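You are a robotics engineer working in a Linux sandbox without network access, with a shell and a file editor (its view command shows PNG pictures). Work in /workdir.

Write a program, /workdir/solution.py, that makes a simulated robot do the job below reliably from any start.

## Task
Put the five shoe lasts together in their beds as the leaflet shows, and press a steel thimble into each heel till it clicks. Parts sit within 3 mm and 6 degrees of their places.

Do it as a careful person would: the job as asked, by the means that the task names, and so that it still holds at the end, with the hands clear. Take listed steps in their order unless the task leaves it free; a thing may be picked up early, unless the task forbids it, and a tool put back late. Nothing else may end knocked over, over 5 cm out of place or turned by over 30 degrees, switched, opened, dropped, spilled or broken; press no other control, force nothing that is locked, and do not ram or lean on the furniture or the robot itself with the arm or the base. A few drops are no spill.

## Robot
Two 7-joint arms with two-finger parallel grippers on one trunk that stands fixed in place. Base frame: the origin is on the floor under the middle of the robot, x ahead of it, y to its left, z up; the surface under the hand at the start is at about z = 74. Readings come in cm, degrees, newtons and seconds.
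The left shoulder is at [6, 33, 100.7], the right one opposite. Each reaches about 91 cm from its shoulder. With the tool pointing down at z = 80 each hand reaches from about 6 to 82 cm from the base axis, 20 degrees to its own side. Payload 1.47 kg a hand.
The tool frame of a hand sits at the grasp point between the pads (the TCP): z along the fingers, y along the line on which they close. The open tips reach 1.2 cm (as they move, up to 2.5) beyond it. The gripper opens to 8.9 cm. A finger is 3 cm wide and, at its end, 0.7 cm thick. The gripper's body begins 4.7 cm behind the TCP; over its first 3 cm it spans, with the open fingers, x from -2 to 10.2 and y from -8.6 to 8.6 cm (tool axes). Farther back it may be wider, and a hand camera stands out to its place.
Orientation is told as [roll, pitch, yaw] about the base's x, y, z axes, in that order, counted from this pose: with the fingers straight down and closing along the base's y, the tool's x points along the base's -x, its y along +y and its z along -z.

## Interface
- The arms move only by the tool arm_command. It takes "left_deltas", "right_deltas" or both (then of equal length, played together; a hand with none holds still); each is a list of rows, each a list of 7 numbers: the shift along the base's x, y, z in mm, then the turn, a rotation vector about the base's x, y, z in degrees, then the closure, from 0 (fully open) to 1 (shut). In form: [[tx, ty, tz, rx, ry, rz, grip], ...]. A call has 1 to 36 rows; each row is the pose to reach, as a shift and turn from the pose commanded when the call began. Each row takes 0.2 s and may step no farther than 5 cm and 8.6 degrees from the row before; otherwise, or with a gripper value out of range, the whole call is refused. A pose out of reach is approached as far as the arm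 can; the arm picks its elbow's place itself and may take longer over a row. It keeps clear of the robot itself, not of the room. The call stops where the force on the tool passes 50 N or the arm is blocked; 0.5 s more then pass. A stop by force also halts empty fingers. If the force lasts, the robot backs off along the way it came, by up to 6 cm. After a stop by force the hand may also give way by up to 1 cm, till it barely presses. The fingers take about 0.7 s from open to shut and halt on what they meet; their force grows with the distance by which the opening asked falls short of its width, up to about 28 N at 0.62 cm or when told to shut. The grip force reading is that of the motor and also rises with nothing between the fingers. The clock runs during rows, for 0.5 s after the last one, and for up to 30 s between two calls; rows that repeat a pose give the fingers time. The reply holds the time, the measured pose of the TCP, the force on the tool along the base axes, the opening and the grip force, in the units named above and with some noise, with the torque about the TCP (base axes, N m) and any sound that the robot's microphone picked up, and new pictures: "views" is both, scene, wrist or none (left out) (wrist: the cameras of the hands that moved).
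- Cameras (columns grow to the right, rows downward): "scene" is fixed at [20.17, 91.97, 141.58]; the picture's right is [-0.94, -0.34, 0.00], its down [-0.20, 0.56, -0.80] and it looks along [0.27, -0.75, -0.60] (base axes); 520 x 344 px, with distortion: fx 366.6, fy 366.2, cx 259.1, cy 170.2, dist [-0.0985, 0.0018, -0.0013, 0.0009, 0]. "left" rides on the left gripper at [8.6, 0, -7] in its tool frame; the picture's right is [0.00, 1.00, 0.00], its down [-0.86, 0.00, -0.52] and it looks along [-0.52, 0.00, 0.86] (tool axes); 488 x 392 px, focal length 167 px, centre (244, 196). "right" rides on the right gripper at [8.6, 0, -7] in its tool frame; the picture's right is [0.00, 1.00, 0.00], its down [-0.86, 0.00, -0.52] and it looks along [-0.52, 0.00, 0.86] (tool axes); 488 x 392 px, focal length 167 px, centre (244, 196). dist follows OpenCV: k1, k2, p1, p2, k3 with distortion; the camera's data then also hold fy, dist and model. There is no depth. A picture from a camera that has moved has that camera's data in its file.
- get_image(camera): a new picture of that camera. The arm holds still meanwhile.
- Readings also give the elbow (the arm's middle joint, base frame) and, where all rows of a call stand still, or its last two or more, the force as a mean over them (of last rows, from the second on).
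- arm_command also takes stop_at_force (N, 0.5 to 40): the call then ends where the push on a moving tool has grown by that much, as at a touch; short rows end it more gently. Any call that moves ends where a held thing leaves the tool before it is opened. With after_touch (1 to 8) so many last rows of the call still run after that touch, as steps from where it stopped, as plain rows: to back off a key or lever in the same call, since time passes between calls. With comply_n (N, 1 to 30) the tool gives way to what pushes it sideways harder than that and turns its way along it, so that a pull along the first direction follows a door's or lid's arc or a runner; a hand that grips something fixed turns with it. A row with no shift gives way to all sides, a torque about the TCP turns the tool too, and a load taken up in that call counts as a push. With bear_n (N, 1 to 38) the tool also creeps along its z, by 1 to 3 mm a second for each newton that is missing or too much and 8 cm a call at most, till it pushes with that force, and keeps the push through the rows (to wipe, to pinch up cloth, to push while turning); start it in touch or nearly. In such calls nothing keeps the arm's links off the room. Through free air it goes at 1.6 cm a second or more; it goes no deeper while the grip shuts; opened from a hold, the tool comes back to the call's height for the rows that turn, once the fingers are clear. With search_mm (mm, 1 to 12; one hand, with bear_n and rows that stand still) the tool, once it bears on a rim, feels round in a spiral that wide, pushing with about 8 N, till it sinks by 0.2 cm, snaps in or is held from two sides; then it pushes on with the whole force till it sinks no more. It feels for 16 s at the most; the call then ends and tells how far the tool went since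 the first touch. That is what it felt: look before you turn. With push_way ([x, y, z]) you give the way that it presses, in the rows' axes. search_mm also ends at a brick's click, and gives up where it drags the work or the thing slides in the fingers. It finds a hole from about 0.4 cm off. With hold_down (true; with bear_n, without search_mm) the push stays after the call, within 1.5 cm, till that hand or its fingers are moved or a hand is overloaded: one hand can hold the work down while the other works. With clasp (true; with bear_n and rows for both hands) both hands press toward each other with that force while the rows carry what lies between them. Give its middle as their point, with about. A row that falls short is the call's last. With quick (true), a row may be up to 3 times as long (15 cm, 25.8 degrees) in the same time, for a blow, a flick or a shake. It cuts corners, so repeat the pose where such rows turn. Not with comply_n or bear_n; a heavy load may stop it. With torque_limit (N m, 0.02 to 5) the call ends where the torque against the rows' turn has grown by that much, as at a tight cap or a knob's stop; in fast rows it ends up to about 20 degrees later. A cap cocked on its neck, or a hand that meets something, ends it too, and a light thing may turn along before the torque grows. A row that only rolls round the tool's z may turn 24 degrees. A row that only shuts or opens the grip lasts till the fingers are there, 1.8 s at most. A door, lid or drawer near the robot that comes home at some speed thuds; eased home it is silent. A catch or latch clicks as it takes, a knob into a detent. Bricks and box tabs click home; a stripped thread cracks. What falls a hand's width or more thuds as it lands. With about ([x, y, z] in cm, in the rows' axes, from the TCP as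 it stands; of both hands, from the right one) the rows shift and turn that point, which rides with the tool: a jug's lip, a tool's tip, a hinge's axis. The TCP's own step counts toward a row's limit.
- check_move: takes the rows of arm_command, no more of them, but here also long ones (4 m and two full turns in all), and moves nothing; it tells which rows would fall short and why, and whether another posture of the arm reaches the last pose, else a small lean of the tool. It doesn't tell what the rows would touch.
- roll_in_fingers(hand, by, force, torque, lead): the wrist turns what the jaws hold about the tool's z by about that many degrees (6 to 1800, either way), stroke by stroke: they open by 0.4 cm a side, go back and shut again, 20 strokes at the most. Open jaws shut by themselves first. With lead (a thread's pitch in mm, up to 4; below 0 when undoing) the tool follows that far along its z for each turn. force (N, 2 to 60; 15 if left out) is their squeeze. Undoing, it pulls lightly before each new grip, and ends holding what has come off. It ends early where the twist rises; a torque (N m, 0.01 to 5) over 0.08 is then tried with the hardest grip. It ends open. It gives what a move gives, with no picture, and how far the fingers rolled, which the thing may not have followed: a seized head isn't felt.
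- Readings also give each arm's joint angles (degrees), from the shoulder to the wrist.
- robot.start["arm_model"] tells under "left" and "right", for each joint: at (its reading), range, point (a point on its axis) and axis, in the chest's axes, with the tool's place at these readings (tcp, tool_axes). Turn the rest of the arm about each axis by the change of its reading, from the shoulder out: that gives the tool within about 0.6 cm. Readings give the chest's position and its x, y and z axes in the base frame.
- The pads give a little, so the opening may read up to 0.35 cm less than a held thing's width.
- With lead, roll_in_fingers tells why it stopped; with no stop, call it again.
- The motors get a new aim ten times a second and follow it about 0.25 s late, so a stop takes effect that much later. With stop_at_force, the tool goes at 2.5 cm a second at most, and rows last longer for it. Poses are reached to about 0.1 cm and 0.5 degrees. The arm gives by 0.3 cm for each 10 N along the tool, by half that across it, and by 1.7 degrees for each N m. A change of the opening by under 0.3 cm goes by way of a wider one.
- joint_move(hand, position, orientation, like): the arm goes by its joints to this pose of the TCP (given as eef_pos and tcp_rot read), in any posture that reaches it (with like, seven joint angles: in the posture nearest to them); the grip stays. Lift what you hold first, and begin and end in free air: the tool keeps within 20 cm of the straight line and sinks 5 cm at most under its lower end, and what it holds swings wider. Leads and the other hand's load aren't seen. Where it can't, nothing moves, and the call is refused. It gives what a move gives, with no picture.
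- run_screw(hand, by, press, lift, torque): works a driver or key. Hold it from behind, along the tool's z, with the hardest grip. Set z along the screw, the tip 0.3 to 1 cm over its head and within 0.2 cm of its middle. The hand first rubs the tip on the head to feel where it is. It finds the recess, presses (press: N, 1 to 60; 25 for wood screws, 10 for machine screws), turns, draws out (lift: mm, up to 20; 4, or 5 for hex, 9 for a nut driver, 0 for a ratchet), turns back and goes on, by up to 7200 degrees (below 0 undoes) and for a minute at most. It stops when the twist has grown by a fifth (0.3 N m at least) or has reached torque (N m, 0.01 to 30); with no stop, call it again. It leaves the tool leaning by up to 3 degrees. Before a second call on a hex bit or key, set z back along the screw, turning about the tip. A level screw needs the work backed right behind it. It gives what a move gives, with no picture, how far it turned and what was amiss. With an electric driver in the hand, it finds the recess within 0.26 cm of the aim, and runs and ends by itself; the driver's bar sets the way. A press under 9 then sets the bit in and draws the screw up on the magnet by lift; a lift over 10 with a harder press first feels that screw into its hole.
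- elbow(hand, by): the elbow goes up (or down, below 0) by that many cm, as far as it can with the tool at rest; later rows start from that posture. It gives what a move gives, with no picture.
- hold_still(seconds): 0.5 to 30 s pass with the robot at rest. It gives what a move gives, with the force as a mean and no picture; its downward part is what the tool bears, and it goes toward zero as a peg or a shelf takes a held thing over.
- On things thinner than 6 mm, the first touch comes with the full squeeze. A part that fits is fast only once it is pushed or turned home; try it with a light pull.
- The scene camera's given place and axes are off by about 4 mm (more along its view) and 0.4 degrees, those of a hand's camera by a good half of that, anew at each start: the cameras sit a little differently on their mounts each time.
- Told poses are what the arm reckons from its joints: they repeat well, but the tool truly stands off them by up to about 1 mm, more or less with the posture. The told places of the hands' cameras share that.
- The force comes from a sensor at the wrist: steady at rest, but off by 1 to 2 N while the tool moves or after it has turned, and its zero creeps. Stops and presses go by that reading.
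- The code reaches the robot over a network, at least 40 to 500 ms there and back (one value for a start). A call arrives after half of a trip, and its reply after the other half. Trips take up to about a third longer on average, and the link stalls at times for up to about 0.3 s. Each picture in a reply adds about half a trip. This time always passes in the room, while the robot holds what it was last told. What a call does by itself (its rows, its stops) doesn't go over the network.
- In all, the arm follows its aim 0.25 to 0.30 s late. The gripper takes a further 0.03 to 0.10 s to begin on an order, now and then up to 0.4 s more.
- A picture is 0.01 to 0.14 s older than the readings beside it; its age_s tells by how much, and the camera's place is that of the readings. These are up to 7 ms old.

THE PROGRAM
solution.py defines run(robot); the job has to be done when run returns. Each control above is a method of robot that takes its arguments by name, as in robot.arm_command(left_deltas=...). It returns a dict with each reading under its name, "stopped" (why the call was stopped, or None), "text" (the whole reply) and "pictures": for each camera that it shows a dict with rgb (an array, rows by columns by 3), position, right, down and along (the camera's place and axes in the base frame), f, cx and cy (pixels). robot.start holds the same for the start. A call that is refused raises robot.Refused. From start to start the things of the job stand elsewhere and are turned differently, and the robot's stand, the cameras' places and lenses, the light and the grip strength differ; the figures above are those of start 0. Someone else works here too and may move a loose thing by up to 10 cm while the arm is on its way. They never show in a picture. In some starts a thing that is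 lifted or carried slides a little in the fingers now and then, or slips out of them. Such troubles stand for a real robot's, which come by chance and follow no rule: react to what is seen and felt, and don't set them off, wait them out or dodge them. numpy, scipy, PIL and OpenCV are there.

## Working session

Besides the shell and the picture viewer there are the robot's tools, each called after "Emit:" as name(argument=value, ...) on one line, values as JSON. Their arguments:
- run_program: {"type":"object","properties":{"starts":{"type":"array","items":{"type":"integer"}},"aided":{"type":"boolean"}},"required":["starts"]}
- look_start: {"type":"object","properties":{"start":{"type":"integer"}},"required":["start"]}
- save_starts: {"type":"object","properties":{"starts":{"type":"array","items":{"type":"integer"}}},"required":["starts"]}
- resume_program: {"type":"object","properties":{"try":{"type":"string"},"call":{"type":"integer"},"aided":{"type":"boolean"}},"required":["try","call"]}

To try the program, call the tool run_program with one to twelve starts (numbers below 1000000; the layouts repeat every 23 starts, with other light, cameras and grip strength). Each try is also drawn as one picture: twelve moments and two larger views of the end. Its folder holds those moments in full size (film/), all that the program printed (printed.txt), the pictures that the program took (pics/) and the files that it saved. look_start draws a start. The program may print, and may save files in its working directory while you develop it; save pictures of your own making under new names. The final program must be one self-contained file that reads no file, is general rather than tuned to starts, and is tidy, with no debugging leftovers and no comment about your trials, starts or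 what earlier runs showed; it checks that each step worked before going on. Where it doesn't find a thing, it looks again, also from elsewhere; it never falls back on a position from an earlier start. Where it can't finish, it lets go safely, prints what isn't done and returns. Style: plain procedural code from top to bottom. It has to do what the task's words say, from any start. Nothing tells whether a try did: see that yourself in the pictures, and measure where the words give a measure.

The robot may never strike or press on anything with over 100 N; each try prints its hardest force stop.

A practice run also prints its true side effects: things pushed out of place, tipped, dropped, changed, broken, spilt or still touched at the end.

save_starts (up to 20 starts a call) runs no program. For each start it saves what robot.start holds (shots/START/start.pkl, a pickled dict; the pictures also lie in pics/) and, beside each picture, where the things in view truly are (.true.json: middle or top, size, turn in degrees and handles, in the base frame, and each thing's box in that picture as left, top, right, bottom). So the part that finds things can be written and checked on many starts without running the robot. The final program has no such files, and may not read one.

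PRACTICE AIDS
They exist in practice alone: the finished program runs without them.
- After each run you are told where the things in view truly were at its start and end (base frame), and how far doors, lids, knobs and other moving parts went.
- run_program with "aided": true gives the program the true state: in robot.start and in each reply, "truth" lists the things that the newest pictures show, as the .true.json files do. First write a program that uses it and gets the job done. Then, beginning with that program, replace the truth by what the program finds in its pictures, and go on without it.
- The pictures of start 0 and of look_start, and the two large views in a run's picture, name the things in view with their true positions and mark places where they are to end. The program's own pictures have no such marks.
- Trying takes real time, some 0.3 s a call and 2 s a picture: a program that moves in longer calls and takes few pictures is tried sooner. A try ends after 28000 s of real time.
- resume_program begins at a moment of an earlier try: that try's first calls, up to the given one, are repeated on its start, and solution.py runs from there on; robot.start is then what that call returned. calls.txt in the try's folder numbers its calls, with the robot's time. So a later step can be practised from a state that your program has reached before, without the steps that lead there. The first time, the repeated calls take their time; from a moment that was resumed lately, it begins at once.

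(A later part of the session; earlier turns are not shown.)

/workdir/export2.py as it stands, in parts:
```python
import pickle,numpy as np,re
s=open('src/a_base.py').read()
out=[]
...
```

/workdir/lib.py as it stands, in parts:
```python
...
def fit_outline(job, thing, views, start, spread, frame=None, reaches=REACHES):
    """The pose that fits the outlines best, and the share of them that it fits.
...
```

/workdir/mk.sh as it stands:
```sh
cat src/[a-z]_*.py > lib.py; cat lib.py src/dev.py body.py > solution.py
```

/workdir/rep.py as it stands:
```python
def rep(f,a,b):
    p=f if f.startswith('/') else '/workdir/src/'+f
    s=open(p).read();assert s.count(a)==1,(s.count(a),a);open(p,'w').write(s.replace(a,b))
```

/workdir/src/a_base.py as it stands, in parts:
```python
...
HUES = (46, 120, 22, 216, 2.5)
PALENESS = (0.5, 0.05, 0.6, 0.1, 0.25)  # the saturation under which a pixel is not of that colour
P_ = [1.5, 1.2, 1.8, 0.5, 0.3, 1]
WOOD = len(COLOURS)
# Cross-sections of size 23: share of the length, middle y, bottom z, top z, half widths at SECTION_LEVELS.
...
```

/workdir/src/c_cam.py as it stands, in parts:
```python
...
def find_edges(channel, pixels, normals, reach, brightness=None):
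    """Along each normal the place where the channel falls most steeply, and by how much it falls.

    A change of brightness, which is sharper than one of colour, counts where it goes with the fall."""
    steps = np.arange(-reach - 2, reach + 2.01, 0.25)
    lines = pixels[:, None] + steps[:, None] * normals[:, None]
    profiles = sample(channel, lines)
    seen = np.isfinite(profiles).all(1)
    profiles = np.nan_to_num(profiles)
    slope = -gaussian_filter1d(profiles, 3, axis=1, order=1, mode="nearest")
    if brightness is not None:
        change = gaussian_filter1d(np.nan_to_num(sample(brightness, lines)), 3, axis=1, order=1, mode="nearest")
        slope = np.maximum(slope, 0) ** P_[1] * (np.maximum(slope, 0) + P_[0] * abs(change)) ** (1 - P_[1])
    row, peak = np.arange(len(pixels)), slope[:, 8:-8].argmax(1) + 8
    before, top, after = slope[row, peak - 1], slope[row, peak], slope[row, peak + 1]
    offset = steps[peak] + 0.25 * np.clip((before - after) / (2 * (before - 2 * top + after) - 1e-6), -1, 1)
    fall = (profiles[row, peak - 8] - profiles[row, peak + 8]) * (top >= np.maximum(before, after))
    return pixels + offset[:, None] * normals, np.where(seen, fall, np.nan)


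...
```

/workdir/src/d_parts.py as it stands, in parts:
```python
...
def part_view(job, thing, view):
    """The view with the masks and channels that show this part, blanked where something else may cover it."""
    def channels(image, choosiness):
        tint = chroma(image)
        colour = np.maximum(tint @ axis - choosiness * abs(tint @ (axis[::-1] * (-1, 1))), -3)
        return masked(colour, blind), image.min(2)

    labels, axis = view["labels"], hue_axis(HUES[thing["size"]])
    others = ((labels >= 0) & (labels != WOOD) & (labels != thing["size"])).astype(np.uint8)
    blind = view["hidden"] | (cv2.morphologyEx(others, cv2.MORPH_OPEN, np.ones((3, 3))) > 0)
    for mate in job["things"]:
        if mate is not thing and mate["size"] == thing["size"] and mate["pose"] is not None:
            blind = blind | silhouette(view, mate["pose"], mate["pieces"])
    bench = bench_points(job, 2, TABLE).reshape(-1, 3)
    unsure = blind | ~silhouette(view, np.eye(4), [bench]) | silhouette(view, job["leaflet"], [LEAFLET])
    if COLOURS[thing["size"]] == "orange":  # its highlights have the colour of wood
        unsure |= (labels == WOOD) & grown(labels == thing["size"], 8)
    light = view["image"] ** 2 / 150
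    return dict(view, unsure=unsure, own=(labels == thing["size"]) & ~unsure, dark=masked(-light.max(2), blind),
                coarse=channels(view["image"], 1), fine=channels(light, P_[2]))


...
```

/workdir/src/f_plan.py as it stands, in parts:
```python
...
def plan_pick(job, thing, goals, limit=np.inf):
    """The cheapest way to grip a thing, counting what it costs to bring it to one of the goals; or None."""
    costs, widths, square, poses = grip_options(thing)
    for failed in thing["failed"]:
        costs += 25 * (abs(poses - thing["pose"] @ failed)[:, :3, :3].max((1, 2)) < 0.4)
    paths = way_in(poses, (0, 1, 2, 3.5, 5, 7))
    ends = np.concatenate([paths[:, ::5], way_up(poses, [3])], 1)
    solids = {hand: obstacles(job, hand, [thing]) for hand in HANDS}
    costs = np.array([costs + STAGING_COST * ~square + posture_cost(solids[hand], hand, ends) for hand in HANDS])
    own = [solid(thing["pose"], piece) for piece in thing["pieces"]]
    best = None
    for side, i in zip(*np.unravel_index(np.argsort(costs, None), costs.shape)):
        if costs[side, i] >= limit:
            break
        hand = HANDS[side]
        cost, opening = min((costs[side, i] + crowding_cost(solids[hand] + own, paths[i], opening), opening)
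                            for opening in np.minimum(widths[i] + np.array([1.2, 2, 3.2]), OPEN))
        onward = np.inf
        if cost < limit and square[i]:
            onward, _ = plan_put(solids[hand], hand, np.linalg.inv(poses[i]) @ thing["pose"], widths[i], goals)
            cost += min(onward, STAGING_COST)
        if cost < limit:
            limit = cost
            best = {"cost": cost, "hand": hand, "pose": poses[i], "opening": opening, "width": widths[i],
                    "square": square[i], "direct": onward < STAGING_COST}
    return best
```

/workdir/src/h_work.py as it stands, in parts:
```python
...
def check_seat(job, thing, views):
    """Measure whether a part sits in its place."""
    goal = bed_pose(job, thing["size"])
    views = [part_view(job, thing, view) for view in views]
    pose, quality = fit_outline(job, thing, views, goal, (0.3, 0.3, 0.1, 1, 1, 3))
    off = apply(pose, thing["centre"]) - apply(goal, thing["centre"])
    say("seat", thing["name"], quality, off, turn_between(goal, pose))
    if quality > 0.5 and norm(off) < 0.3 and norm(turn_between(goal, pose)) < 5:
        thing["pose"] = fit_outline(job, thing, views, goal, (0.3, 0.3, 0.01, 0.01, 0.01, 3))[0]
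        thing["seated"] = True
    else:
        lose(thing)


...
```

```bash
cd /workdir && cat > e1.py <<'EOF'
from rep import rep
rep('a_base.py','''PALENESS = (0.5, 0.05, 0.6, 0.1, 0.25)  # the saturation under which a pixel is not of that colour
P_ = [1.5, 1.2, 1.8, 0.5, 0.3, 1]
''','')
rep('c_cam.py','''        slope = np.maximum(slope, 0) ** P_[1] * (np.maximum(slope, 0) + P_[0] * abs(change)) ** (1 - P_[1])
''','''        slope = np.sqrt(np.maximum(slope, 0) * (abs(slope) + 0.7 * abs(change)))
''')
rep('d_parts.py','fine=channels(light, P_[2]))','fine=channels(light, 0))')
EOF
python e1.py && sh mk.sh && cat t3.py && cat t6.py && ls runs && grep -rh heard runs/*/printed.txt | head
```

```text
from off import *
import sys
for r in sys.argv[1:] or RUNS:
    job,V0=load_run(r);T=truths(V0);V=[v for v in V0 if v['tag'] in('sweep','cal')];N={t['name'].replace(' last',''):t for t in T}
    job['leaflet']=find_leaflet(job,V);print(r)
    for th in job['things']:
        t=time.time();th['pose']=find_part(job,th,V);tp=true_pose(th,N[th['name']])
        if th['pose'] is None: print('  ',th['name'],'NONE',np.array(th['quality']));continue
        e=centre_of(th)-apply(tp,th['centre'])
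        if norm(e)>.12 or th['quality'][0]<.85 or len(th['quality'])>10: print('  ',th['name'],e,turn_between(tp,th['pose']),np.array(th['quality'])[:6],round(time.time()-t,1))
    job['clutter']=find_clutter(job,V);print('   clutter',[(list(np.round(c[2]-place_of(job['plate']),2)[:2].tolist()),round(float(c[3]),2)) for c in job['clutter']])
    G=thimble_guesses(job,V)
    C=np.array([t['centre'] for t in T if 'steel' in t['name']]);th=new_thing('thimble')
    for s,p in G[:8]:
        p,q=refine_thimble(job,th,best_views(V,place_of(p),4),p)
        c=apply(p,[0,0,1.4]);d=norm(C-c).min()
        print('   %.2f'%s,np.array(th['quality']),c-place_of(job['plate']),p[:3,2],'%.2f'%d,'OK' if d<1 else '')
from off import *
from truth import things
import sys
def true_job(s):
    job=new_job(Fake(pickle.load(open(f'shots/{s}/start.pkl','rb'))));T=things(s);N={t['name'].replace(' last',''):t for t in T}
    V=[make_view(job,h,job['robot'].start['pictures'][h]) for h in HANDS]
    p=place_of(find_plate(V));job['plate']=shift((round((p[0]-47.6)/5)*5+47.6,round((p[1]-3)/5)*5+3,BED_FLOOR))
    L=[t for t in T if t['name']=='leaflet' and t['centre'][1]<40]
    job['leaflet']=shift((*L[0]['centre'][:2],74))@turn((L[0]['yaw']+90)*Z)@shift(-9.35*X) if L else job['plate']@shift((24,0,-1.2))
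    for th in job['things']:
        if th['name'] in N: th['pose']=true_pose(th,N[th['name']])
    b=N['thimble block'];job['clutter']=[solid(shift(b['centre'])@turn(b['yaw']*Z),box_corners((-12.5,-2,-.8),(12.5,2,.8)))]
    for x,hx,hy in((4.5,4.8,1.9),(-5.4,2.1,3.1),(-12.8,2.5,2.5)): job['clutter'].append(solid(job['plate']@shift((x,56,-1.2)),box_corners((-hx,-hy,0),(hx,hy,3.2))))
    for t in T:
        if 'steel' in t['name']:
            th=new_thing('thimble');th['pose']=resting_pose(job,th,RESTS['thimble'][int(t['tilt']>5)],{0:186,5:-12,16:193}.get(s,0),np.array(t['centre']));job['things'].append(th)
    return job
if __name__=='__main__':
  for s in map(int,sys.argv[1:]) if sys.argv[1:] else range(23):
    job=true_job(s);t0=time.time();out=[]
    for n,i in enumerate([2,1,0,4,3,7,6,5,9,8]+list(range(10,len(job['things'])))):
        th=job['things'][i]
        if th['kind']=='thimble': goals=np.concatenate([hole_pose(h)@shift(-.8*Z)@turn(np.outer(range(0,360,15),Z)) for h in job['things'][5:10]])
        else: goals=bed_pose(job,th['size'])[None]
        if th['pose'] is not None:
            p=plan_pick(job,th,goals)
            if p is None: out.append('%s NONE %s'%(th['name'],place_of(th['pose'])))
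            elif p['cost']>22: out.append('%s %s c%.0f t%.0f roll%.0f %s%s'%(th['name'],p['hand'][0],p['cost'],angle_between(p['pose'][:3,2],-Z),np.degrees(np.arcsin(p['pose'][2,1])),'D' if p['direct'] else 'STAGE','' if p['square'] else ' skew'))
        th['pose']=None if th['kind']=='thimble' else goals[0]
    print(s,place_of(job['plate'])[:2],round(time.time()-t0),'; '.join(out),flush=True)
003_start0
004_start0
005_start1
005_start2
006_start1
007_start0
007_start11
007_start16
007_start21
007_start3
007_start5
008_start4
008_start9
009_start10
009_start13
009_start17
009_start7
010_start10
010_start13
011_start10
011_start13
plain [ 0.18 -0.32  0.74] [-0.6, 0.6, 2.4] 150.4 'clock: 150.4\nleft_eef_pos: [71.62, -14.7, 82.7]\nleft_tcp_rot: [0.0, 22.5, 137.9]\nleft_contact_force: [-0.6, 0.6, 2.4]\nleft_ft_torque: [-0.04, 0.06, -0.03]\nleft_finger_gap: 0.0\nleft_finger_force: 22.0\nleft_joint angles: [35.0, 74.3, 1.5, 30.1, 1.5, 53.4, -7.7]\nleft_elbow: [30.19, 15.9, 103.59]\nright_' ['stopped', 'text', 'clock', 'heard', 'stops so far', 'stopped in row 35 (left hand)', 'truth', 'pictures']
15 [0.19 0.03 0.43] [-3.4, -0.6, 15.5] 124.3 'clock: 124.3\nleft_eef_pos: [34.85, 32.98, 114.65]\nleft_tcp_rot: [0.2, 0.0, -179.8]\nleft_contact_force: [1.9, -1.5, 0.5]\nleft_mean force: [1.95, -1.44, 0.6]\nleft_ft_torque: [0.2, 0.37, 0.01]\nleft_finger_gap: 8.88\nleft_finger_force: 0.1\nleft_joint angles: [0.0, -33.7, 0.0, 117.6, 0.1, 96.2, 0.2]\nleft_' ['stopped', 'text', 'clock', 'heard', 'truth', 'pictures']
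15 [ 0.11 -0.14  0.41] [-3.5, 0.6, 14.8] 175.6 'clock: 175.6\nleft_eef_pos: [34.83, 32.98, 114.67]\nleft_tcp_rot: [0.2, 0.0, -179.8]\nleft_contact_force: [2.0, -1.7, 0.7]\nleft_mean force: [2.05, -1.58, 0.7]\nleft_ft_torque: [0.23, 0.38, 0.02]\nleft_finger_gap: 8.88\nleft_finger_force: 0.0\nleft_joint angles: [0.0, -33.7, 0.0, 117.6, 0.1, 96.2, 0.2]\nleft' ['stopped', 'text', 'clock', 'heard', 'stops so far', 'truth', 'pictures']
```

```bash
cd /workdir && cat > e1.py <<'EOF'
from rep import rep
rep('f_plan.py','abs(poses - thing["pose"] @ failed)','abs(poses - failed)')
rep('h_work.py','''    pose, quality = fit_outline(job, thing, views, goal, (0.3, 0.3, 0.1, 1, 1, 3))
''','''    pose, quality = fit_outline(job, thing, views, goal, (0.3, 0.3, 0.01, 0.01, 0.01, 3))
''')
rep('h_work.py','''        thing["pose"] = fit_outline(job, thing, views, goal, (0.3, 0.3, 0.01, 0.01, 0.01, 3))[0]
        thing["seated"] = True
''','''        thing["pose"], thing["seated"] = pose, True
''')
EOF
python e1.py && sh mk.sh && (timeout 550 python t3.py runs/007_start0 runs/009_start17 runs/007_start21 2>&1 | tail -60)
```

```text
Traceback (most recent call last):
  File "/workdir/t3.py", line 4, in <module>
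    job,V0=load_run(r);T=truths(V0);V=[v for v in V0 if v['tag'] in('sweep','cal')];N={t['name'].replace(' last',''):t for t in T}
           ~~~~~~~~^^^
  File "/workdir/off.py", line 12, in load_run
    job.update(pickle.load(open(f'runs/{d}/job.pkl','rb')))
                           ~~~~^^^^^^^^^^^^^^^^^^^^^^^^^^
FileNotFoundError: [Errno 2] No such file or directory: 'runs/runs/007_start0/job.pkl'
```

Emit:
run_program(starts=[10,13], aided=true)

```text
start 10: the program ran to its end; ended at 633 s after 466 calls; force stops 0; side effects: none; picture: runs/012_start10/film.png
truly, at the start (base frame, cm): yellow last forepart middle [73.3, 38.5, 76.7], turned -91.0 degrees; yellow last heel middle [53.4, -23.9, 76.8], turned -100.0 degrees; green last forepart middle [49.6, 29.2, 76.7], turned -116.0 degrees; green last heel middle [71.9, -14.2, 76.8], turned -87.0 degrees; orange last forepart middle [60.8, 52.9, 76.7], turned -83.0 degrees; orange last heel middle [75.0, -28.7, 76.8], turned -119.0 degrees; blue last forepart middle [61.5, 29.3, 76.7], turned 166.0 degrees; blue last heel middle [40.2, -25.9, 76.8], turned -4.0 degrees; red last forepart middle [43.9, 38.6, 76.7], turned -86.0 degrees; red last heel middle [57.4, -35.5, 76.8], turned 102.0 degrees; steel thimble middle [73.3, 18.6, 75.4], turned 13.0 degrees; steel thimble middle [36.9, 6.8, 75.4], turned 165.0 degrees; steel thimble middle [36.2, 25.4, 75.4], turned 173.0 degrees; steel thimble middle [38.2, -18.4, 75.4], turned -172.0 degrees; steel thimble middle [45.4, -28.0, 75.4], turned 110.0 degrees; thimble block middle [42.5, 3.0, 74.8], turned -90.0 degrees
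truly, at the end (base frame, cm): yellow last forepart middle [60.7, 17.8, 77.9], turned -90.0 degrees; yellow last heel middle [53.9, 17.9, 78.0], turned -90.0 degrees; green last forepart middle [61.3, 10.5, 77.9], turned -90.0 degrees; green last heel middle [54.2, 10.6, 78.0], turned -91.0 degrees; orange last forepart middle [61.9, 3.1, 77.9], turned -90.0 degrees; orange last heel middle [54.4, 3.1, 78.0], turned -89.0 degrees; blue last forepart middle [62.2, -4.4, 77.9], turned -89.0 degrees; blue last heel middle [54.4, -4.4, 78.0], turned -90.0 degrees; red last forepart middle [62.8, -11.8, 77.9], turned -90.0 degrees; red last heel middle [54.7, -11.8, 78.0], turned -90.0 degrees; steel thimble middle [53.7, 10.5, 79.7], turned -8.0 degrees; steel thimble middle [53.8, 3.0, 79.7], turned -105.0 degrees; steel thimble middle [53.5, 17.8, 79.7], turned 36.0 degrees; steel thimble middle [53.6, -4.5, 79.7], turned 38.0 degrees; steel thimble middle [53.8, -11.9, 79.7], turned -11.0 degrees
[-0.   -0.09  0.  ] yaw 0.0/-160 tilt 0.0/0 [45.4, -28.0, 75.4]
gap 1.55 1.55
hold 0.5 [-0.02  0.   -0.02] [-0.  0.  0.] 1.55
   [453] shot 176 held thimble est-true [-0.04 -0.04  0.02] yaw 0.1/-161 tilt 0.1/1 [45.3, -28.1, 76.9]
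hold 0.77 [0.01 0.   0.01] [-0.  0.  0.] 1.55
   [455] shot 177 held thimble est-true [-0.03 -0.03  0.02] yaw -105.1/94 tilt 0.2/0 [53.9, -11.8, 85.7]
hole [-0.03 -0.02 -0.  ] 24
hold 0.73 [-0.  0.  0.] [-0. -0. -0.] 1.55
   [457] shot 178 held thimble est-true [ 0.07 -0.05  0.02] yaw -105.5/93 tilt 0.2/0 [53.7, -11.9, 82.8]
lead [0. 0. 0.] [ 0.01  0.   -1.12] [0.0, 0.0, 0.0]
hold 0.69 [0.01 0.   0.01] [-0.  0.  0.] 1.55
   [459] shot 179 held thimble est-true [ 0.07 -0.08 -0.05] yaw -105.5/93 tilt 0.2/1 [53.7, -11.9, 81.1]
spare 19.010801122262528
  [464] heard snap
press 6 [0.03 0.06 0.41] [-0.8, -0.7, 5.3] snap
RESULT 111111111111111 [1, 1, 1, 1, 1, 1, 1, 2, 1, 2, 1, 1, 1, 1, 1]
{'joint_move': (62, 147), 'arm_command': (226, 461), 'get_image': (178, 147)}

start 13: the program ran to its end; ended at 620 s after 423 calls; force stops 0; side effects: none; picture: runs/012_start13/film.png
truly, at the start (base frame, cm): yellow last forepart middle [62.2, 31.1, 76.7], turned 85.0 degrees; yellow last heel middle [47.6, -33.4, 76.8], turned -165.0 degrees; green last forepart middle [41.3, 17.7, 76.7], turned 121.0 degrees; green last heel middle [80.3, -38.0, 76.8], turned -74.0 degrees; orange last forepart middle [51.1, 31.8, 76.7], turned 171.0 degrees; orange last heel middle [69.6, -26.4, 76.8], turned -113.0 degrees; blue last forepart middle [77.1, 25.9, 76.7], turned 35.0 degrees; blue last heel middle [42.3, -21.0, 76.8], turned 63.0 degrees; red last forepart middle [38.3, 31.4, 76.7], turned 48.0 degrees; red last heel middle [59.2, -29.1, 76.8], turned -76.0 degrees; steel thimble middle [60.4, 21.9, 75.4], turned -79.0 degrees; steel thimble middle [70.1, -5.3, 75.4], turned -137.0 degrees; steel thimble middle [69.2, 10.8, 75.4], turned -147.0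 degrees; steel thimble middle [41.5, -27.2, 75.4], turned -173.0 degrees; steel thimble middle [38.0, 8.9, 75.4], turned -12.0 degrees; thimble block middle [42.5, -2.0, 74.8], turned -90.0 degrees
truly, at the end (base frame, cm): yellow last forepart middle [60.9, 12.8, 77.9], turned -90.0 degrees; yellow last heel middle [54.1, 12.9, 78.0], turned -90.0 degrees; green last forepart middle [61.4, 5.4, 77.9], turned -90.0 degrees; green last heel middle [54.3, 5.5, 78.0], turned -90.0 degrees; orange last forepart middle [61.9, -2.0, 77.9], turned -90.0 degrees; orange last heel middle [54.4, -1.9, 78.0], turned -90.0 degrees; blue last forepart middle [62.2, -9.4, 77.9], turned -90.0 degrees; blue last heel middle [54.4, -9.3, 78.0], turned -90.0 degrees; red last forepart middle [62.8, -16.8, 77.9], turned -90.0 degrees; red last heel middle [54.7, -16.7, 78.0], turned -90.0 degrees; steel thimble middle [53.7, 12.8, 79.7], turned 20.0 degrees; steel thimble middle [53.6, -9.4, 79.7], turned 87.0 degrees; steel thimble middle [53.8, 5.4, 79.7], turned 118.0 degrees; steel thimble middle [53.8, -16.8, 79.7], turned 2.0 degrees; steel thimble middle [53.8, -2.0, 79.7], turned -14.0 degrees
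t-true [-0.04 -0.12  0.  ] yaw 0.0/-83 tilt 0.0/0 [41.5, -27.2, 75.4]
gap 1.56 1.56
hold 0.67 [-0.06 -0.   -0.06] [-0.  0. -0.] 1.56
   [410] shot 154 held thimble est-true [-0.1  -0.07  0.09] yaw -0.1/-83 tilt 0.2/1 [41.6, -27.2, 76.9]
hold 0.61 [ 0.02 -0.    0.02] [ 0. -0.  0.] 1.56
   [412] shot 155 held thimble est-true [ 0.03 -0.06  0.01] yaw 165.0/82 tilt 0.1/1 [53.8, -16.8, 85.7]
hole [ 0.01 -0.01  0.  ] 24
hold 0.6 [0. 0. 0.] [ 0. -0. -0.] 1.56
   [414] shot 156 held thimble est-true [ 0.09 -0.02 -0.03] yaw 164.9/82 tilt 0.1/1 [53.7, -16.9, 82.8]
lead [0. 0. 0.] [ 0.01  0.02 -1.1 ] [0.0, 0.1, -0.2]
hold 0.48 [ 0.02 -0.    0.02] [0. 0. 0.] 1.56
   [416] shot 157 held thimble est-true [0.   0.02 0.  ] yaw 164.9/82 tilt 0.0/1 [53.8, -16.9, 81.1]
spare 20.714834582952825
  [421] heard snap
press 6 [0.07 0.02 0.38] [-1.2, 0.0, 5.3] snap
RESULT 111111111111111 [1, 1, 1, 2, 1, 1, 1, 1, 1, 1, 1, 1, 1, 1, 1]
{'joint_move': (63, 152), 'arm_command': (204, 453), 'get_image': (156, 140)}
```

View /workdir/runs/012_start10/film.png

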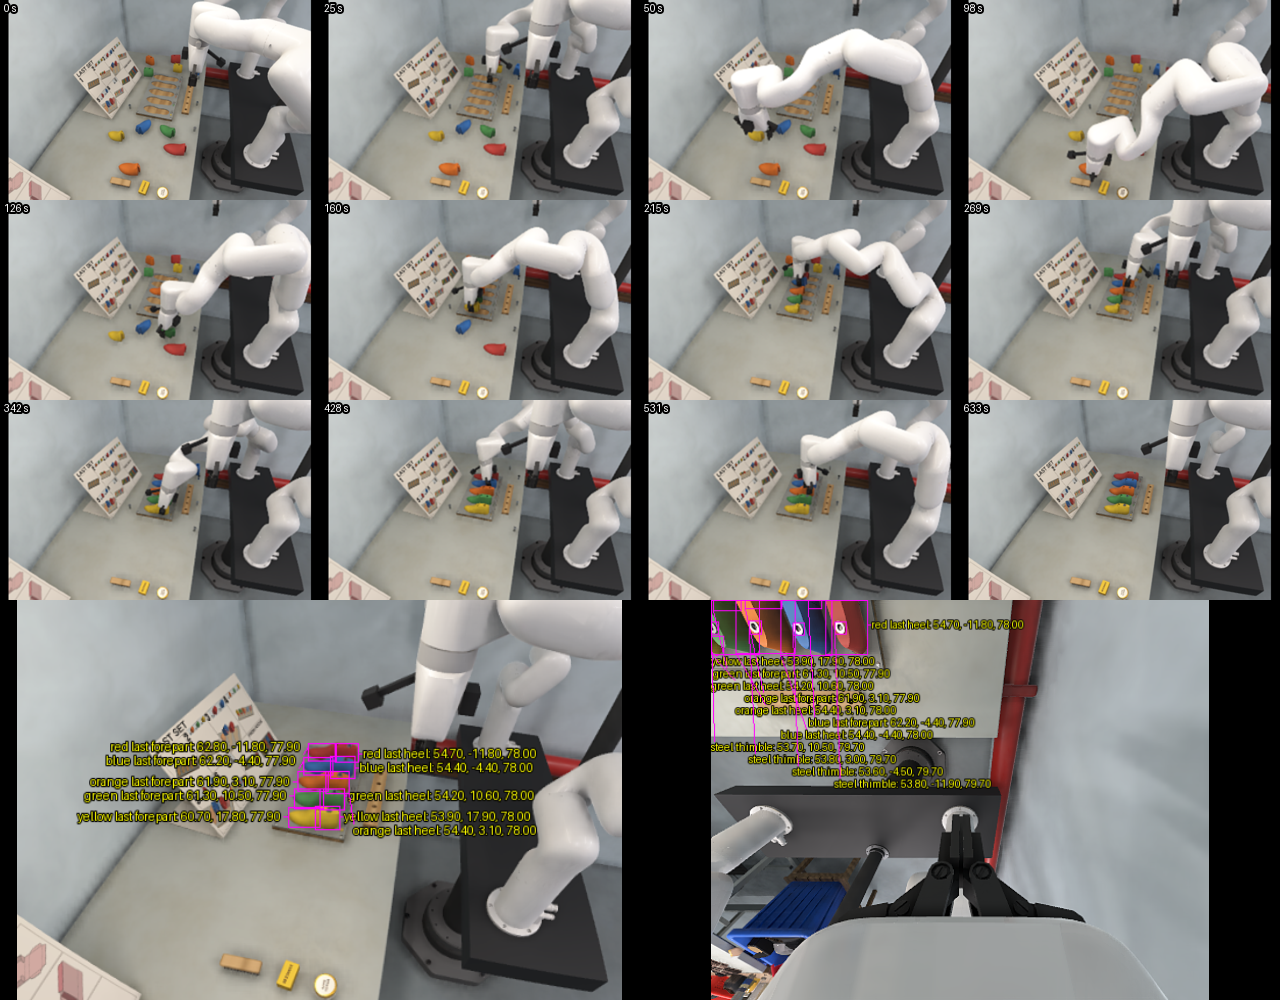

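```bash
cd /workdir && grep -v "shot" runs/012_start10/printed.txt | cut -c1-170 | head -230
```

```text
True
plan orange forepart {'cost': 28.42, 'hand': 'left', 'opening': 5.7, 'width': 4.5, 'square': 'True', 'direct': 'True'} [ 0.18 -0.04 -0.98] [0.98 0.14 0.17]
check orange forepart 0.86 [ 0.13  0.04 -0.  ]
gap 4.44 4.44
hold 0.66 [ 0.01 -0.13 -0.02] [2.07 0.28 1.84] 4.44
hold 0.71 [-0.04  0.    0.24] [-0.76  0.82 -1.23] 4.28
plate [-0.05 -0.09  0.02] 162
hold 0.82 [ 0.04  0.   -0.02] [-0.51 -1.45 -0.22] 4.28
hold 0.81 [ 0.01 -0.   -0.01] [ 0.11 -0.37  0.13] 4.28
hold 0.79 [-0.01  0.    0.01] [ 0.02  0.43 -0.1 ] 4.28
hold 0.8 [-0.01 -0.    0.01] [0.06 0.18 0.05] 4.28
  [74] stop: stopped in row 12 (left hand): the force on the tool changed by as much as was asked; the 
lead [0. 0. 0.] [-0.01  0.04  0.04] [-0.1, -0.1, 0.5]
hold 0.71 [-0.02 -0.01 -0.07] [0.   0.92 0.03] 4.28
plate [-0.03 -0.03 -0.01] 177
seat orange forepart 0.92 [-0.02 -0.    0.  ] [-0.    0.   -0.01]
plan green forepart {'cost': 4.03, 'hand': 'left', 'opening': 8.36, 'width': 5.16, 'square': 'True', 'direct': 'True'} [-0. -0. -1.] [ 0.9  -0.43  0.  ]
check green forepart 0.98 [0.06 0.   0.01]
gap 5.24 5.24
hold 0.69 [-0.01 -0.08 -0.06] [0.48 0.6  0.07] 5.24
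hold 0.7 [ 0.02 -0.    0.01] [ 0.37 -0.07  0.21] 5.24
plate [-0.02 -0.01  0.03] 135
hold 0.69 [ 0.02  0.   -0.03] [-0.21  1.   -0.13] 5.24
hold 0.7 [-0.    0.    0.01] [-0.16 -0.17 -0.04] 5.24
  [94] stop: stopped in row 13 (left hand): the force on the tool changed by as much as was asked; the 
lead [0. 0. 0.] [ 0.02 -0.02  0.05] [-0.3, 0.2, 0.7]
hold 0.57 [0.02 0.01 0.05] [ 0.2   0.24 -0.09] 5.24
plate [-0.02 -0.02  0.  ] 121
seat green forepart 0.79 [-0.11 -0.    0.01] [ 0.   -0.    0.28]
plan yellow forepart {'cost': 3.06, 'hand': 'left', 'opening': 8.22, 'width': 5.02, 'square': 'True', 'direct': 'True'} [-0. -0. -1.] [ 1.   -0.01 -0.  ]
check yellow forepart 0.99 [0.04 0.17 0.01]
gap 5.08 5.08
hold 0.77 [ 0.02  0.01 -0.06] [ 0.3   1.03 -0.65] 5.08
hold 0.73 [-0.01  0.    0.02] [-0.19 -0.09 -0.06] 5.08
plate [-0.    0.01  0.02] 73
hold 0.76 [ 0.01 -0.   -0.01] [ 0.04  0.09 -0.06] 5.08
hold 0.77 [-0.  0. -0.] [-0.04  0.04 -0.06] 5.08
  [113] stop: stopped in row 13 (left hand): the force on the tool changed by as much as was asked; the 
lead [0. 0. 0.] [0.09 0.02 0.01] [0.4, -0.3, 0.3]
hold 0.72 [0.03 0.   0.04] [ 0.09 -0.52 -0.05] 5.08
plate [-0.01  0.01  0.01] 62
seat yellow forepart 0.96 [-0.1  -0.01  0.01] [0.   0.   0.28]
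plan red forepart {'cost': 18.77, 'hand': 'left', 'opening': 7.94, 'width': 4.74, 'square': 'True', 'direct': 'True'} [ 0. -0. -1.] [1.   0.08 0.  ]
check red forepart 0.97 [0.02 0.06 0.01]
gap 4.89 4.89
hold 0.85 [-0.06 -0.11 -0.05] [-0.09  1.43 -0.17] 4.89
hold 0.71 [ 0.13 -0.01  0.26] [ 1.36 -1.88 -0.86] 4.63
plate [-0.03 -0.02 -0.03] 74
hold 0.81 [-0.03  0.01 -0.  ] [-0.05  0.86 -0.15] 4.63
hold 0.81 [-0.  0.  0.] [-0.08  0.13 -0.07] 4.63
  [133] stop: stopped in row 12 (left hand): the force on the tool changed by as much as was asked; the 
lead [0. 0. 0.] [ 0.08 -0.01  0.16] [0.3, 0.3, 0.0]
hold 0.74 [0.02 0.   0.01] [-0.15 -0.74 -0.11] 4.63
plate [-0.03  0.01 -0.02] 81
seat red forepart 0.87 [ 0.09 -0.01  0.01] [-0.   -0.   -0.25]
plan blue forepart {'cost': 7.26, 'hand': 'left', 'opening': 8.64, 'width': 5.44, 'square': 'True', 'direct': 'True'} [-0.  0. -1.] [-0.24 -0.97  0.  ]
check blue forepart 0.94 [ 0.01 -0.06  0.02]
gap 5.52 5.52
hold 0.82 [ 0.04 -0.07 -0.13] [ 0.34  0.81 -0.21] 5.52
hold 0.65 [-0.04  0.01  0.03] [-0.16  0.83 -0.08] 5.52
plate [-0.02  0.   -0.02] 31
hold 0.66 [ 0.03 -0.    0.  ] [0.4  0.17 0.15] 5.52
hold 0.68 [ 0.   -0.   -0.02] [0.34 0.02 0.15] 5.52
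hold 0.68 [-0.01 -0.    0.01] [-0.01  0.22  0.03] 5.52
  [156] stop: stopped in row 12 (left hand): the force on the tool changed by as much as was asked; the 
lead [0. 0. 0.] [-0.01  0.    0.16] [0.3, 0.2, -0.8]
hold 0.56 [0.03 0.   0.01] [-0.27 -0.86 -0.29] 5.52
hold 0.67 [-0.03  0.   -0.01] [0.29 1.28 0.07] 5.52
hold 0.67 [-0.01 -0.    0.01] [0.24 0.75 0.17] 5.52
hold 0.65 [-0.    0.    0.02] [-0.25  0.28 -0.1 ] 5.52
hold 0.67 [ 0.    0.   -0.01] [ 0.02 -0.07 -0.01] 5.52
  [167] stop: stopped in row 12 (left hand): the force on the tool changed by as much as was asked; the 
lead [0. 0. 0.] [0.04 0.08 0.13] [-0.1, 0.1, -1.2]
hold 0.57 [0.03 0.02 0.03] [-0.01 -0.79 -0.42] 5.52
plate [-0.01 -0.04 -0.01] 28
seat blue forepart 0.98 [-0.06  0.02  0.01] [ 0.   -0.    0.45]
plan orange heel {'cost': 1.58, 'hand': 'right', 'opening': 7.55, 'width': 4.35, 'square': 'True', 'direct': 'True'} [ 0.  0. -1.] [ 0.87 -0.49  0.  ]
check orange heel 0.71 [ 0.02  0.   -0.  ]
PICK FAILED None
plan orange heel {'cost': 2.35, 'hand': 'right', 'opening': 7.55, 'width': 4.35, 'square': 'True', 'direct': 'True'} [ 0.15 -0.09 -0.98] [-0.86  0.48 -0.17]
check orange heel 0.8 [-0.   -0.04 -0.  ]
gap 4.35 4.35
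hold 0.95 [ 0.03 -0.03  0.04] [-0.07  0.74  0.21] 4.35
hold 0.87 [ 0.04  0.   -0.04] [-0.03 -0.68 -0.1 ] 4.35
plate [-0.01 -0.01 -0.01] 89
forepart 0.0 [-0.03 -0.02 -0.01]
hold 0.89 [-0.    0.    0.01] [-0.08  0.2  -0.13] 4.35
hold 0.87 [ 0.  0. -0.] [-0.02 -0.15  0.07] 4.35
hold 0.89 [-0.  0. -0.] [0.01 0.03 0.03] 4.35
hold 0.89 [-0.    0.    0.01] [ 0.02  0.09 -0.11] 4.35
  [205] stop: stopped in row 35 (right hand): the force on the tool changed by as much as was asked; the
lead [0. 0. 0.] [0.02 0.1  0.03] [-0.4, -0.1, 0.2]
hold 1.0 [ 0.01  0.02 -0.06] [ 0.5   1.78 -0.51] 4.35
plate [-0.   -0.02 -0.  ] 76
seat orange heel 1.0 [-0.    0.07  0.  ] [ 0.   -0.   -0.21]
plan green heel {'cost': 15.89, 'hand': 'right', 'opening': 7.43, 'width': 4.23, 'square': 'True', 'direct': 'True'} [ 0.17  0.01 -0.98] [-0.98 -0.04 -0.17]
check green heel 0.86 [-0.04 -0.18 -0.  ]
gap 4.24 4.24
hold 0.8 [ 0.06  0.11 -0.01] [0.16 0.57 1.32] 4.24
hold 0.83 [-0.    0.01 -0.01] [-0.07 -0.34 -0.24] 4.24
plate [-0.04 -0.01 -0.05] 73
forepart 0.0 [-0.14 -0.03 -0.05]
hold 0.81 [-0.  0.  0.] [0.12 0.17 0.11] 4.24
  [224] stop: stopped in row 35 (right hand): the force on the tool changed by as much as was asked; the
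lead [0. 0. 0.] [0.09 0.06 0.04] [0.3, 0.1, 0.2]
hold 0.73 [ 0.07 -0.01 -0.17] [-0.29  0.45 -0.33] 4.2
plate [ 0.   -0.   -0.02] 52
seat green heel 0.93 [-0.07  0.05  0.  ] [ 0.   -0.   -0.08]
plan yellow heel {'cost': 4.2, 'hand': 'right', 'opening': 7.32, 'width': 4.12, 'square': 'True', 'direct': 'True'} [ 0.17 -0.03 -0.98] [ 0.97 -0.18  0.17]
check yellow heel 0.91 [ 0.02 -0.01 -0.  ]
gap 4.16 4.16
hold 0.91 [ 0.01 -0.03 -0.03] [ 0.1   0.2  -0.12] 4.16
hold 0.89 [-0.04  0.    0.04] [-0.01  0.43 -0.01] 4.16
plate [ 0.    0.03 -0.01] 17
forepart 0.88 [-0.11 -0.01 -0.01]
hold 0.88 [ 0.01 -0.   -0.01] [-0.01 -0.09  0.03] 4.16
hold 0.87 [-0.  0.  0.] [-0.05 -0.05 -0.05] 4.16
hold 0.85 [ 0.01 -0.   -0.  ] [0.05 0.1  0.04] 4.16
hold 0.87 [-0.01 -0.    0.01] [-0.02  0.13  0.02] 4.16
  [248] stop: stopped in row 35 (right hand): the force on the tool changed by as much as was asked; the
lead [0. 0. 0.] [ 0.03  0.   -0.01] [0.0, 0.3, 0.6]
hold 0.88 [ 0.07 -0.   -0.05] [-0.31  0.37  0.34] 4.16
plate [ 0.    0.01 -0.  ] 17
seat yellow heel 0.89 [-0.11 -0.01 -0.  ] [-0.   -0.   -0.43]
plan red heel {'cost': 6.41, 'hand': 'right', 'opening': 7.78, 'width': 4.58, 'square': 'True', 'direct': 'True'} [-0.17 -0.04 -0.98] [ 0.96  0.2  -0.17]
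check red heel 0.83 [0.01 0.   0.  ]
gap 4.61 4.61
hold 0.92 [ 0.01  0.04 -0.03] [0.21 0.42 0.27] 4.61
  [261] stop: stopped (right hand): the held thing left the tool; the commanded pose is now the measured
LOST red heel [ 57.43 -21.01  84.73]
plan red heel {'cost': 0.0, 'hand': 'right', 'opening': 7.78, 'width': 4.58, 'square': 'True', 'direct': 'True'} [-0.  0. -1.] [-0.57 -0.82  0.  ]
check red heel 0.87 [-0.01  0.01  0.  ]
gap 4.68 4.68
hold 0.85 [ 0.03 -0.03 -0.05] [-0.09  0.11 -0.53] 4.68
hold 0.8 [-0.01 -0.02  0.02] [0.19 0.47 0.35] 4.68
plate [ 0.02 -0.02 -0.01] 15
forepart 0.88 [ 0.03 -0.04 -0.  ]
hold 0.83 [-0.  0. -0.] [ 0.    0.03 -0.01] 4.68
hold 0.83 [0.01 0.   0.  ] [0.01 0.01 0.02] 4.68
  [284] stop: stopped in row 35 (right hand): the force on the tool changed by as much as was asked; the
lead [0. 0. 0.] [ 0.02 -0.05  0.  ] [0.1, 0.0, 0.1]
hold 0.86 [ 0.09 -0.02 -0.04] [0.23 1.53 0.6 ] 4.63
plate [ 0.01 -0.02 -0.01] 13
seat red heel 1.0 [ 0.07 -0.05  0.  ] [ 0.  -0.  -0.5]
plan blue heel {'cost': 7.09, 'hand': 'right', 'opening': 6.47, 'width': 4.47, 'square': 'True', 'direct': 'True'} [-0.01 -0.17 -0.98] [ 0.08  0.98 -0.17]
check blue heel 0.98 [-0.   -0.03  0.01]
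gap 4.52 4.52
hold 0.78 [-0.01 -0.02 -0.02] [ 0.1  -0.18  0.88] 4.52
hold 0.85 [-0.01  0.    0.02] [0.06 0.31 0.  ] 4.52
plate [ 0. -0.  0.] 6
forepart 0.84 [-0.04 -0.09 -0.01]
hold 0.84 [-0.01 -0.01  0.  ] [0.09 0.22 0.08] 4.52
hold 0.84 [ 0.  0. -0.] [-0.06  0.04  0.  ] 4.52
hold 0.84 [-0.  0.  0.] [ 0.02 -0.09 -0.04] 4.52
hold 0.87 [-0.01 -0.01  0.  ] [0.01 0.08 0.09] 4.52
  [309] stop: stopped in row 35 (right hand): the force on the tool changed by as much as was asked; the
lead [0. 0. 0.] [0.   0.02 0.03] [0.1, 0.2, 0.3]
hold 0.86 [-0.09 -0.01  0.1 ] [-0.06 -3.2  -0.68] 4.52
plate [0. 0. 0.] 0
seat blue heel 0.89 [-0.03 -0.11 -0.  ] [-0.   -0.    0.71]
plan thimble {'cost': 0.0, 'hand': 'left', 'opening': 4.8, 'width': 1.6, 'square': 'True', 'direct': 'True'} [ 0.  0. -1.] [-0.26 -0.97  0.  ]
check thimble 0.76 [ 0.04 -0.01  0.  ]
gap 1.55 1.55
hold 0.72 [-0.03  0.   -0.03] [-0.  0. -0.] 1.55
hold 0.66 [-0.01 -0.   -0.01] [0. 0. 0.] 1.55
hole [-0.03  0.02  0.  ] 24
hold 0.64 [ 0. -0.  0.] [ 0. -0.  0.] 1.55
hold 0.63 [-0.01  0.   -0.01] [-0. -0.  0.] 1.55
hold 0.65 [0.01 0.   0.01] [-0. -0.  0.] 1.55
lead [0. 0. 0.] [ 0.   -0.03 -1.03] [-0.1, -0.6, -0.3]
hold 0.61 [ 0.01 -0.    0.01] [ 0. -0. -0.] 1.55
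spare 21.175719328016775
  [337] heard snap
press 6 [ 0.04 -0.03  0.4 ] [0.1, 0.4, 5.8] snap
plan thimble {'cost': 0.0, 'hand': 'left', 'opening': 4.8, 'width': 1.6, 'square': 'True', 'direct': 'True'} [ 0.  0. -1.] [-0.71 -0.71  0.  ]
check thimble 0.62 [-0.05  0.01  0.  ]
gap 1.55 1.55
hold 0.62 [-0.01 -0.   -0.01] [0. 0. 0.] 1.55
hold 0.62 [ 0.01 -0.    0.01] [0. 0. 0.] 1.55
hole [0.09 0.01 0.  ] 14
hold 0.62 [-0.02  0.   -0.02] [ 0. -0. -0.] 1.55
hold 0.64 [0.01 0.   0.01] [-0. -0. -0.] 1.55
hold 0.61 [ 0. -0.  0.] [-0. -0. -0.] 1.55
hold 0.64 [-0. -0. -0.] [ 0.  0. -0.] 1.55
  [357] stop: stopped in row 12 (left hand): the force on the tool changed by as much as was asked; the 
lead [0. 0. 0.] [-0.01 -0.01 -0.15] [0.1, 0.6, 0.0]
hold 0.68 [0.01 0.   0.01] [-0.  0.  0.] 1.55
hold 0.59 [-0.01 -0.   -0.01] [-0. -0. -0.] 1.55
  [362] stop: stopped in row 9 (left hand): the force on the tool changed by as much as was asked; the c
lead [0. 0. 0.] [ 0.03 -0.04  0.16] [0.0, -0.3, 1.4]
hold 0.64 [0.04 0.   0.04] [-0. -0. -0.] 1.55
hold 0.61 [-0.04  0.   -0.04] [ 0.  0. -0.] 1.55
hold 0.62 [-0.  0.  0.] [-0. -0. -0.] 1.55
hold 0.62 [-0.  0. -0.] [ 0.  0. -0.] 1.55
hold 0.64 [ 0. -0.  0.] [0. 0. 0.] 1.55
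  [373] stop: stopped in row 11 (left hand): the force on the tool changed by as much as was asked; the 
lead [0.14 0.   0.  ] [ 0.16 -0.03  0.02] [0.3, -0.1, 0.2]
hold 0.6 [ 0.05 -0.    0.05] [ 0. -0. -0.] 1.55
hold 0.62 [-0.05 -0.   -0.05] [ 0. -0. -0.] 1.55
hold 0.63 [-0.  0.  0.] [-0. -0. -0.] 1.55
  [380] stop: stopped in row 11 (left hand): the force on the tool changed by as much as was asked; the 
lead [0.07 0.12 0.  ] [ 0.02  0.07 -0.09] [-0.6, -0.2, 0.3]
hold 0.65 [0.02 0.   0.02] [-0. -0. -0.] 1.55
hold 0.64 [-0.02 -0.   -0.02] [-0.  0.  0.] 1.55
lead [-0.07  0.12  0.  ] [-0.1   0.11 -1.09] [0.1, 0.0, 0.5]
hold 0.63 [ 0. -0.  0.] [ 0. -0. -0.] 1.55
spare 18.46134211843558
  [391] heard snap
press 6 [ 0.02 -0.    0.43] [-1.5, 1.2, 6.0] snap
plan thimble {'cost': 0.0, 'hand': 'left', 'opening': 4.8, 'width': 1.6, 'square': 'True', 'direct': 'True'} [ 0.  0. -1.] [-1.  0.  0.]
check thimble 0.63 [ 0.04 -0.05  0.  ]
gap 1.53 1.53
hold 0.66 [0.01 0.   0.01] [-0.  0.  0.] 1.53
hold 0.74 [0.02 0.   0.02] [-0. -0. -0.] 1.53
hole [0.05 0.01 0.  ] 8
hold 0.78 [-0.05 -0.   -0.05] [ 0.  0. -0.] 1.53
hold 0.79 [-0. -0. -0.] [-0.  0. -0.] 1.53
hold 0.78 [0. 0. 0.] [ 0.  0. -0.] 1.53
hold 0.79 [-0.  0. -0.] [-0. -0. -0.] 1.53
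lead [0. 0. 0.] [-0.04 -0.02 -1.11] [-0.2, 0.0, -0.3]
hold 0.72 [ 0. -0.  0.] [0. 0. 0.] 1.53
spare 14.814428064793752
  [418] heard snap
press 6 [ 0.04 -0.06  0.43] [-2.5, 1.5, 7.0] snap
plan thimble {'cost': 0.0, 'hand': 'right', 'opening': 4.8, 'width': 1.6, 'square': 'True', 'direct': 'True'} [ 0.  0. -1.] [-0.71  0.71  0.  ]
check thimble 0.57 [-0.1  -0.01  0.  ]
gap 1.55 1.55
hold 0.51 [-0.03 -0.   -0.04] [-0.  0. -0.] 1.55
hold 0.64 [0. 0. 0.] [-0.  0.  0.] 1.55
hole [-0.02 -0.   -0.  ] 24
```

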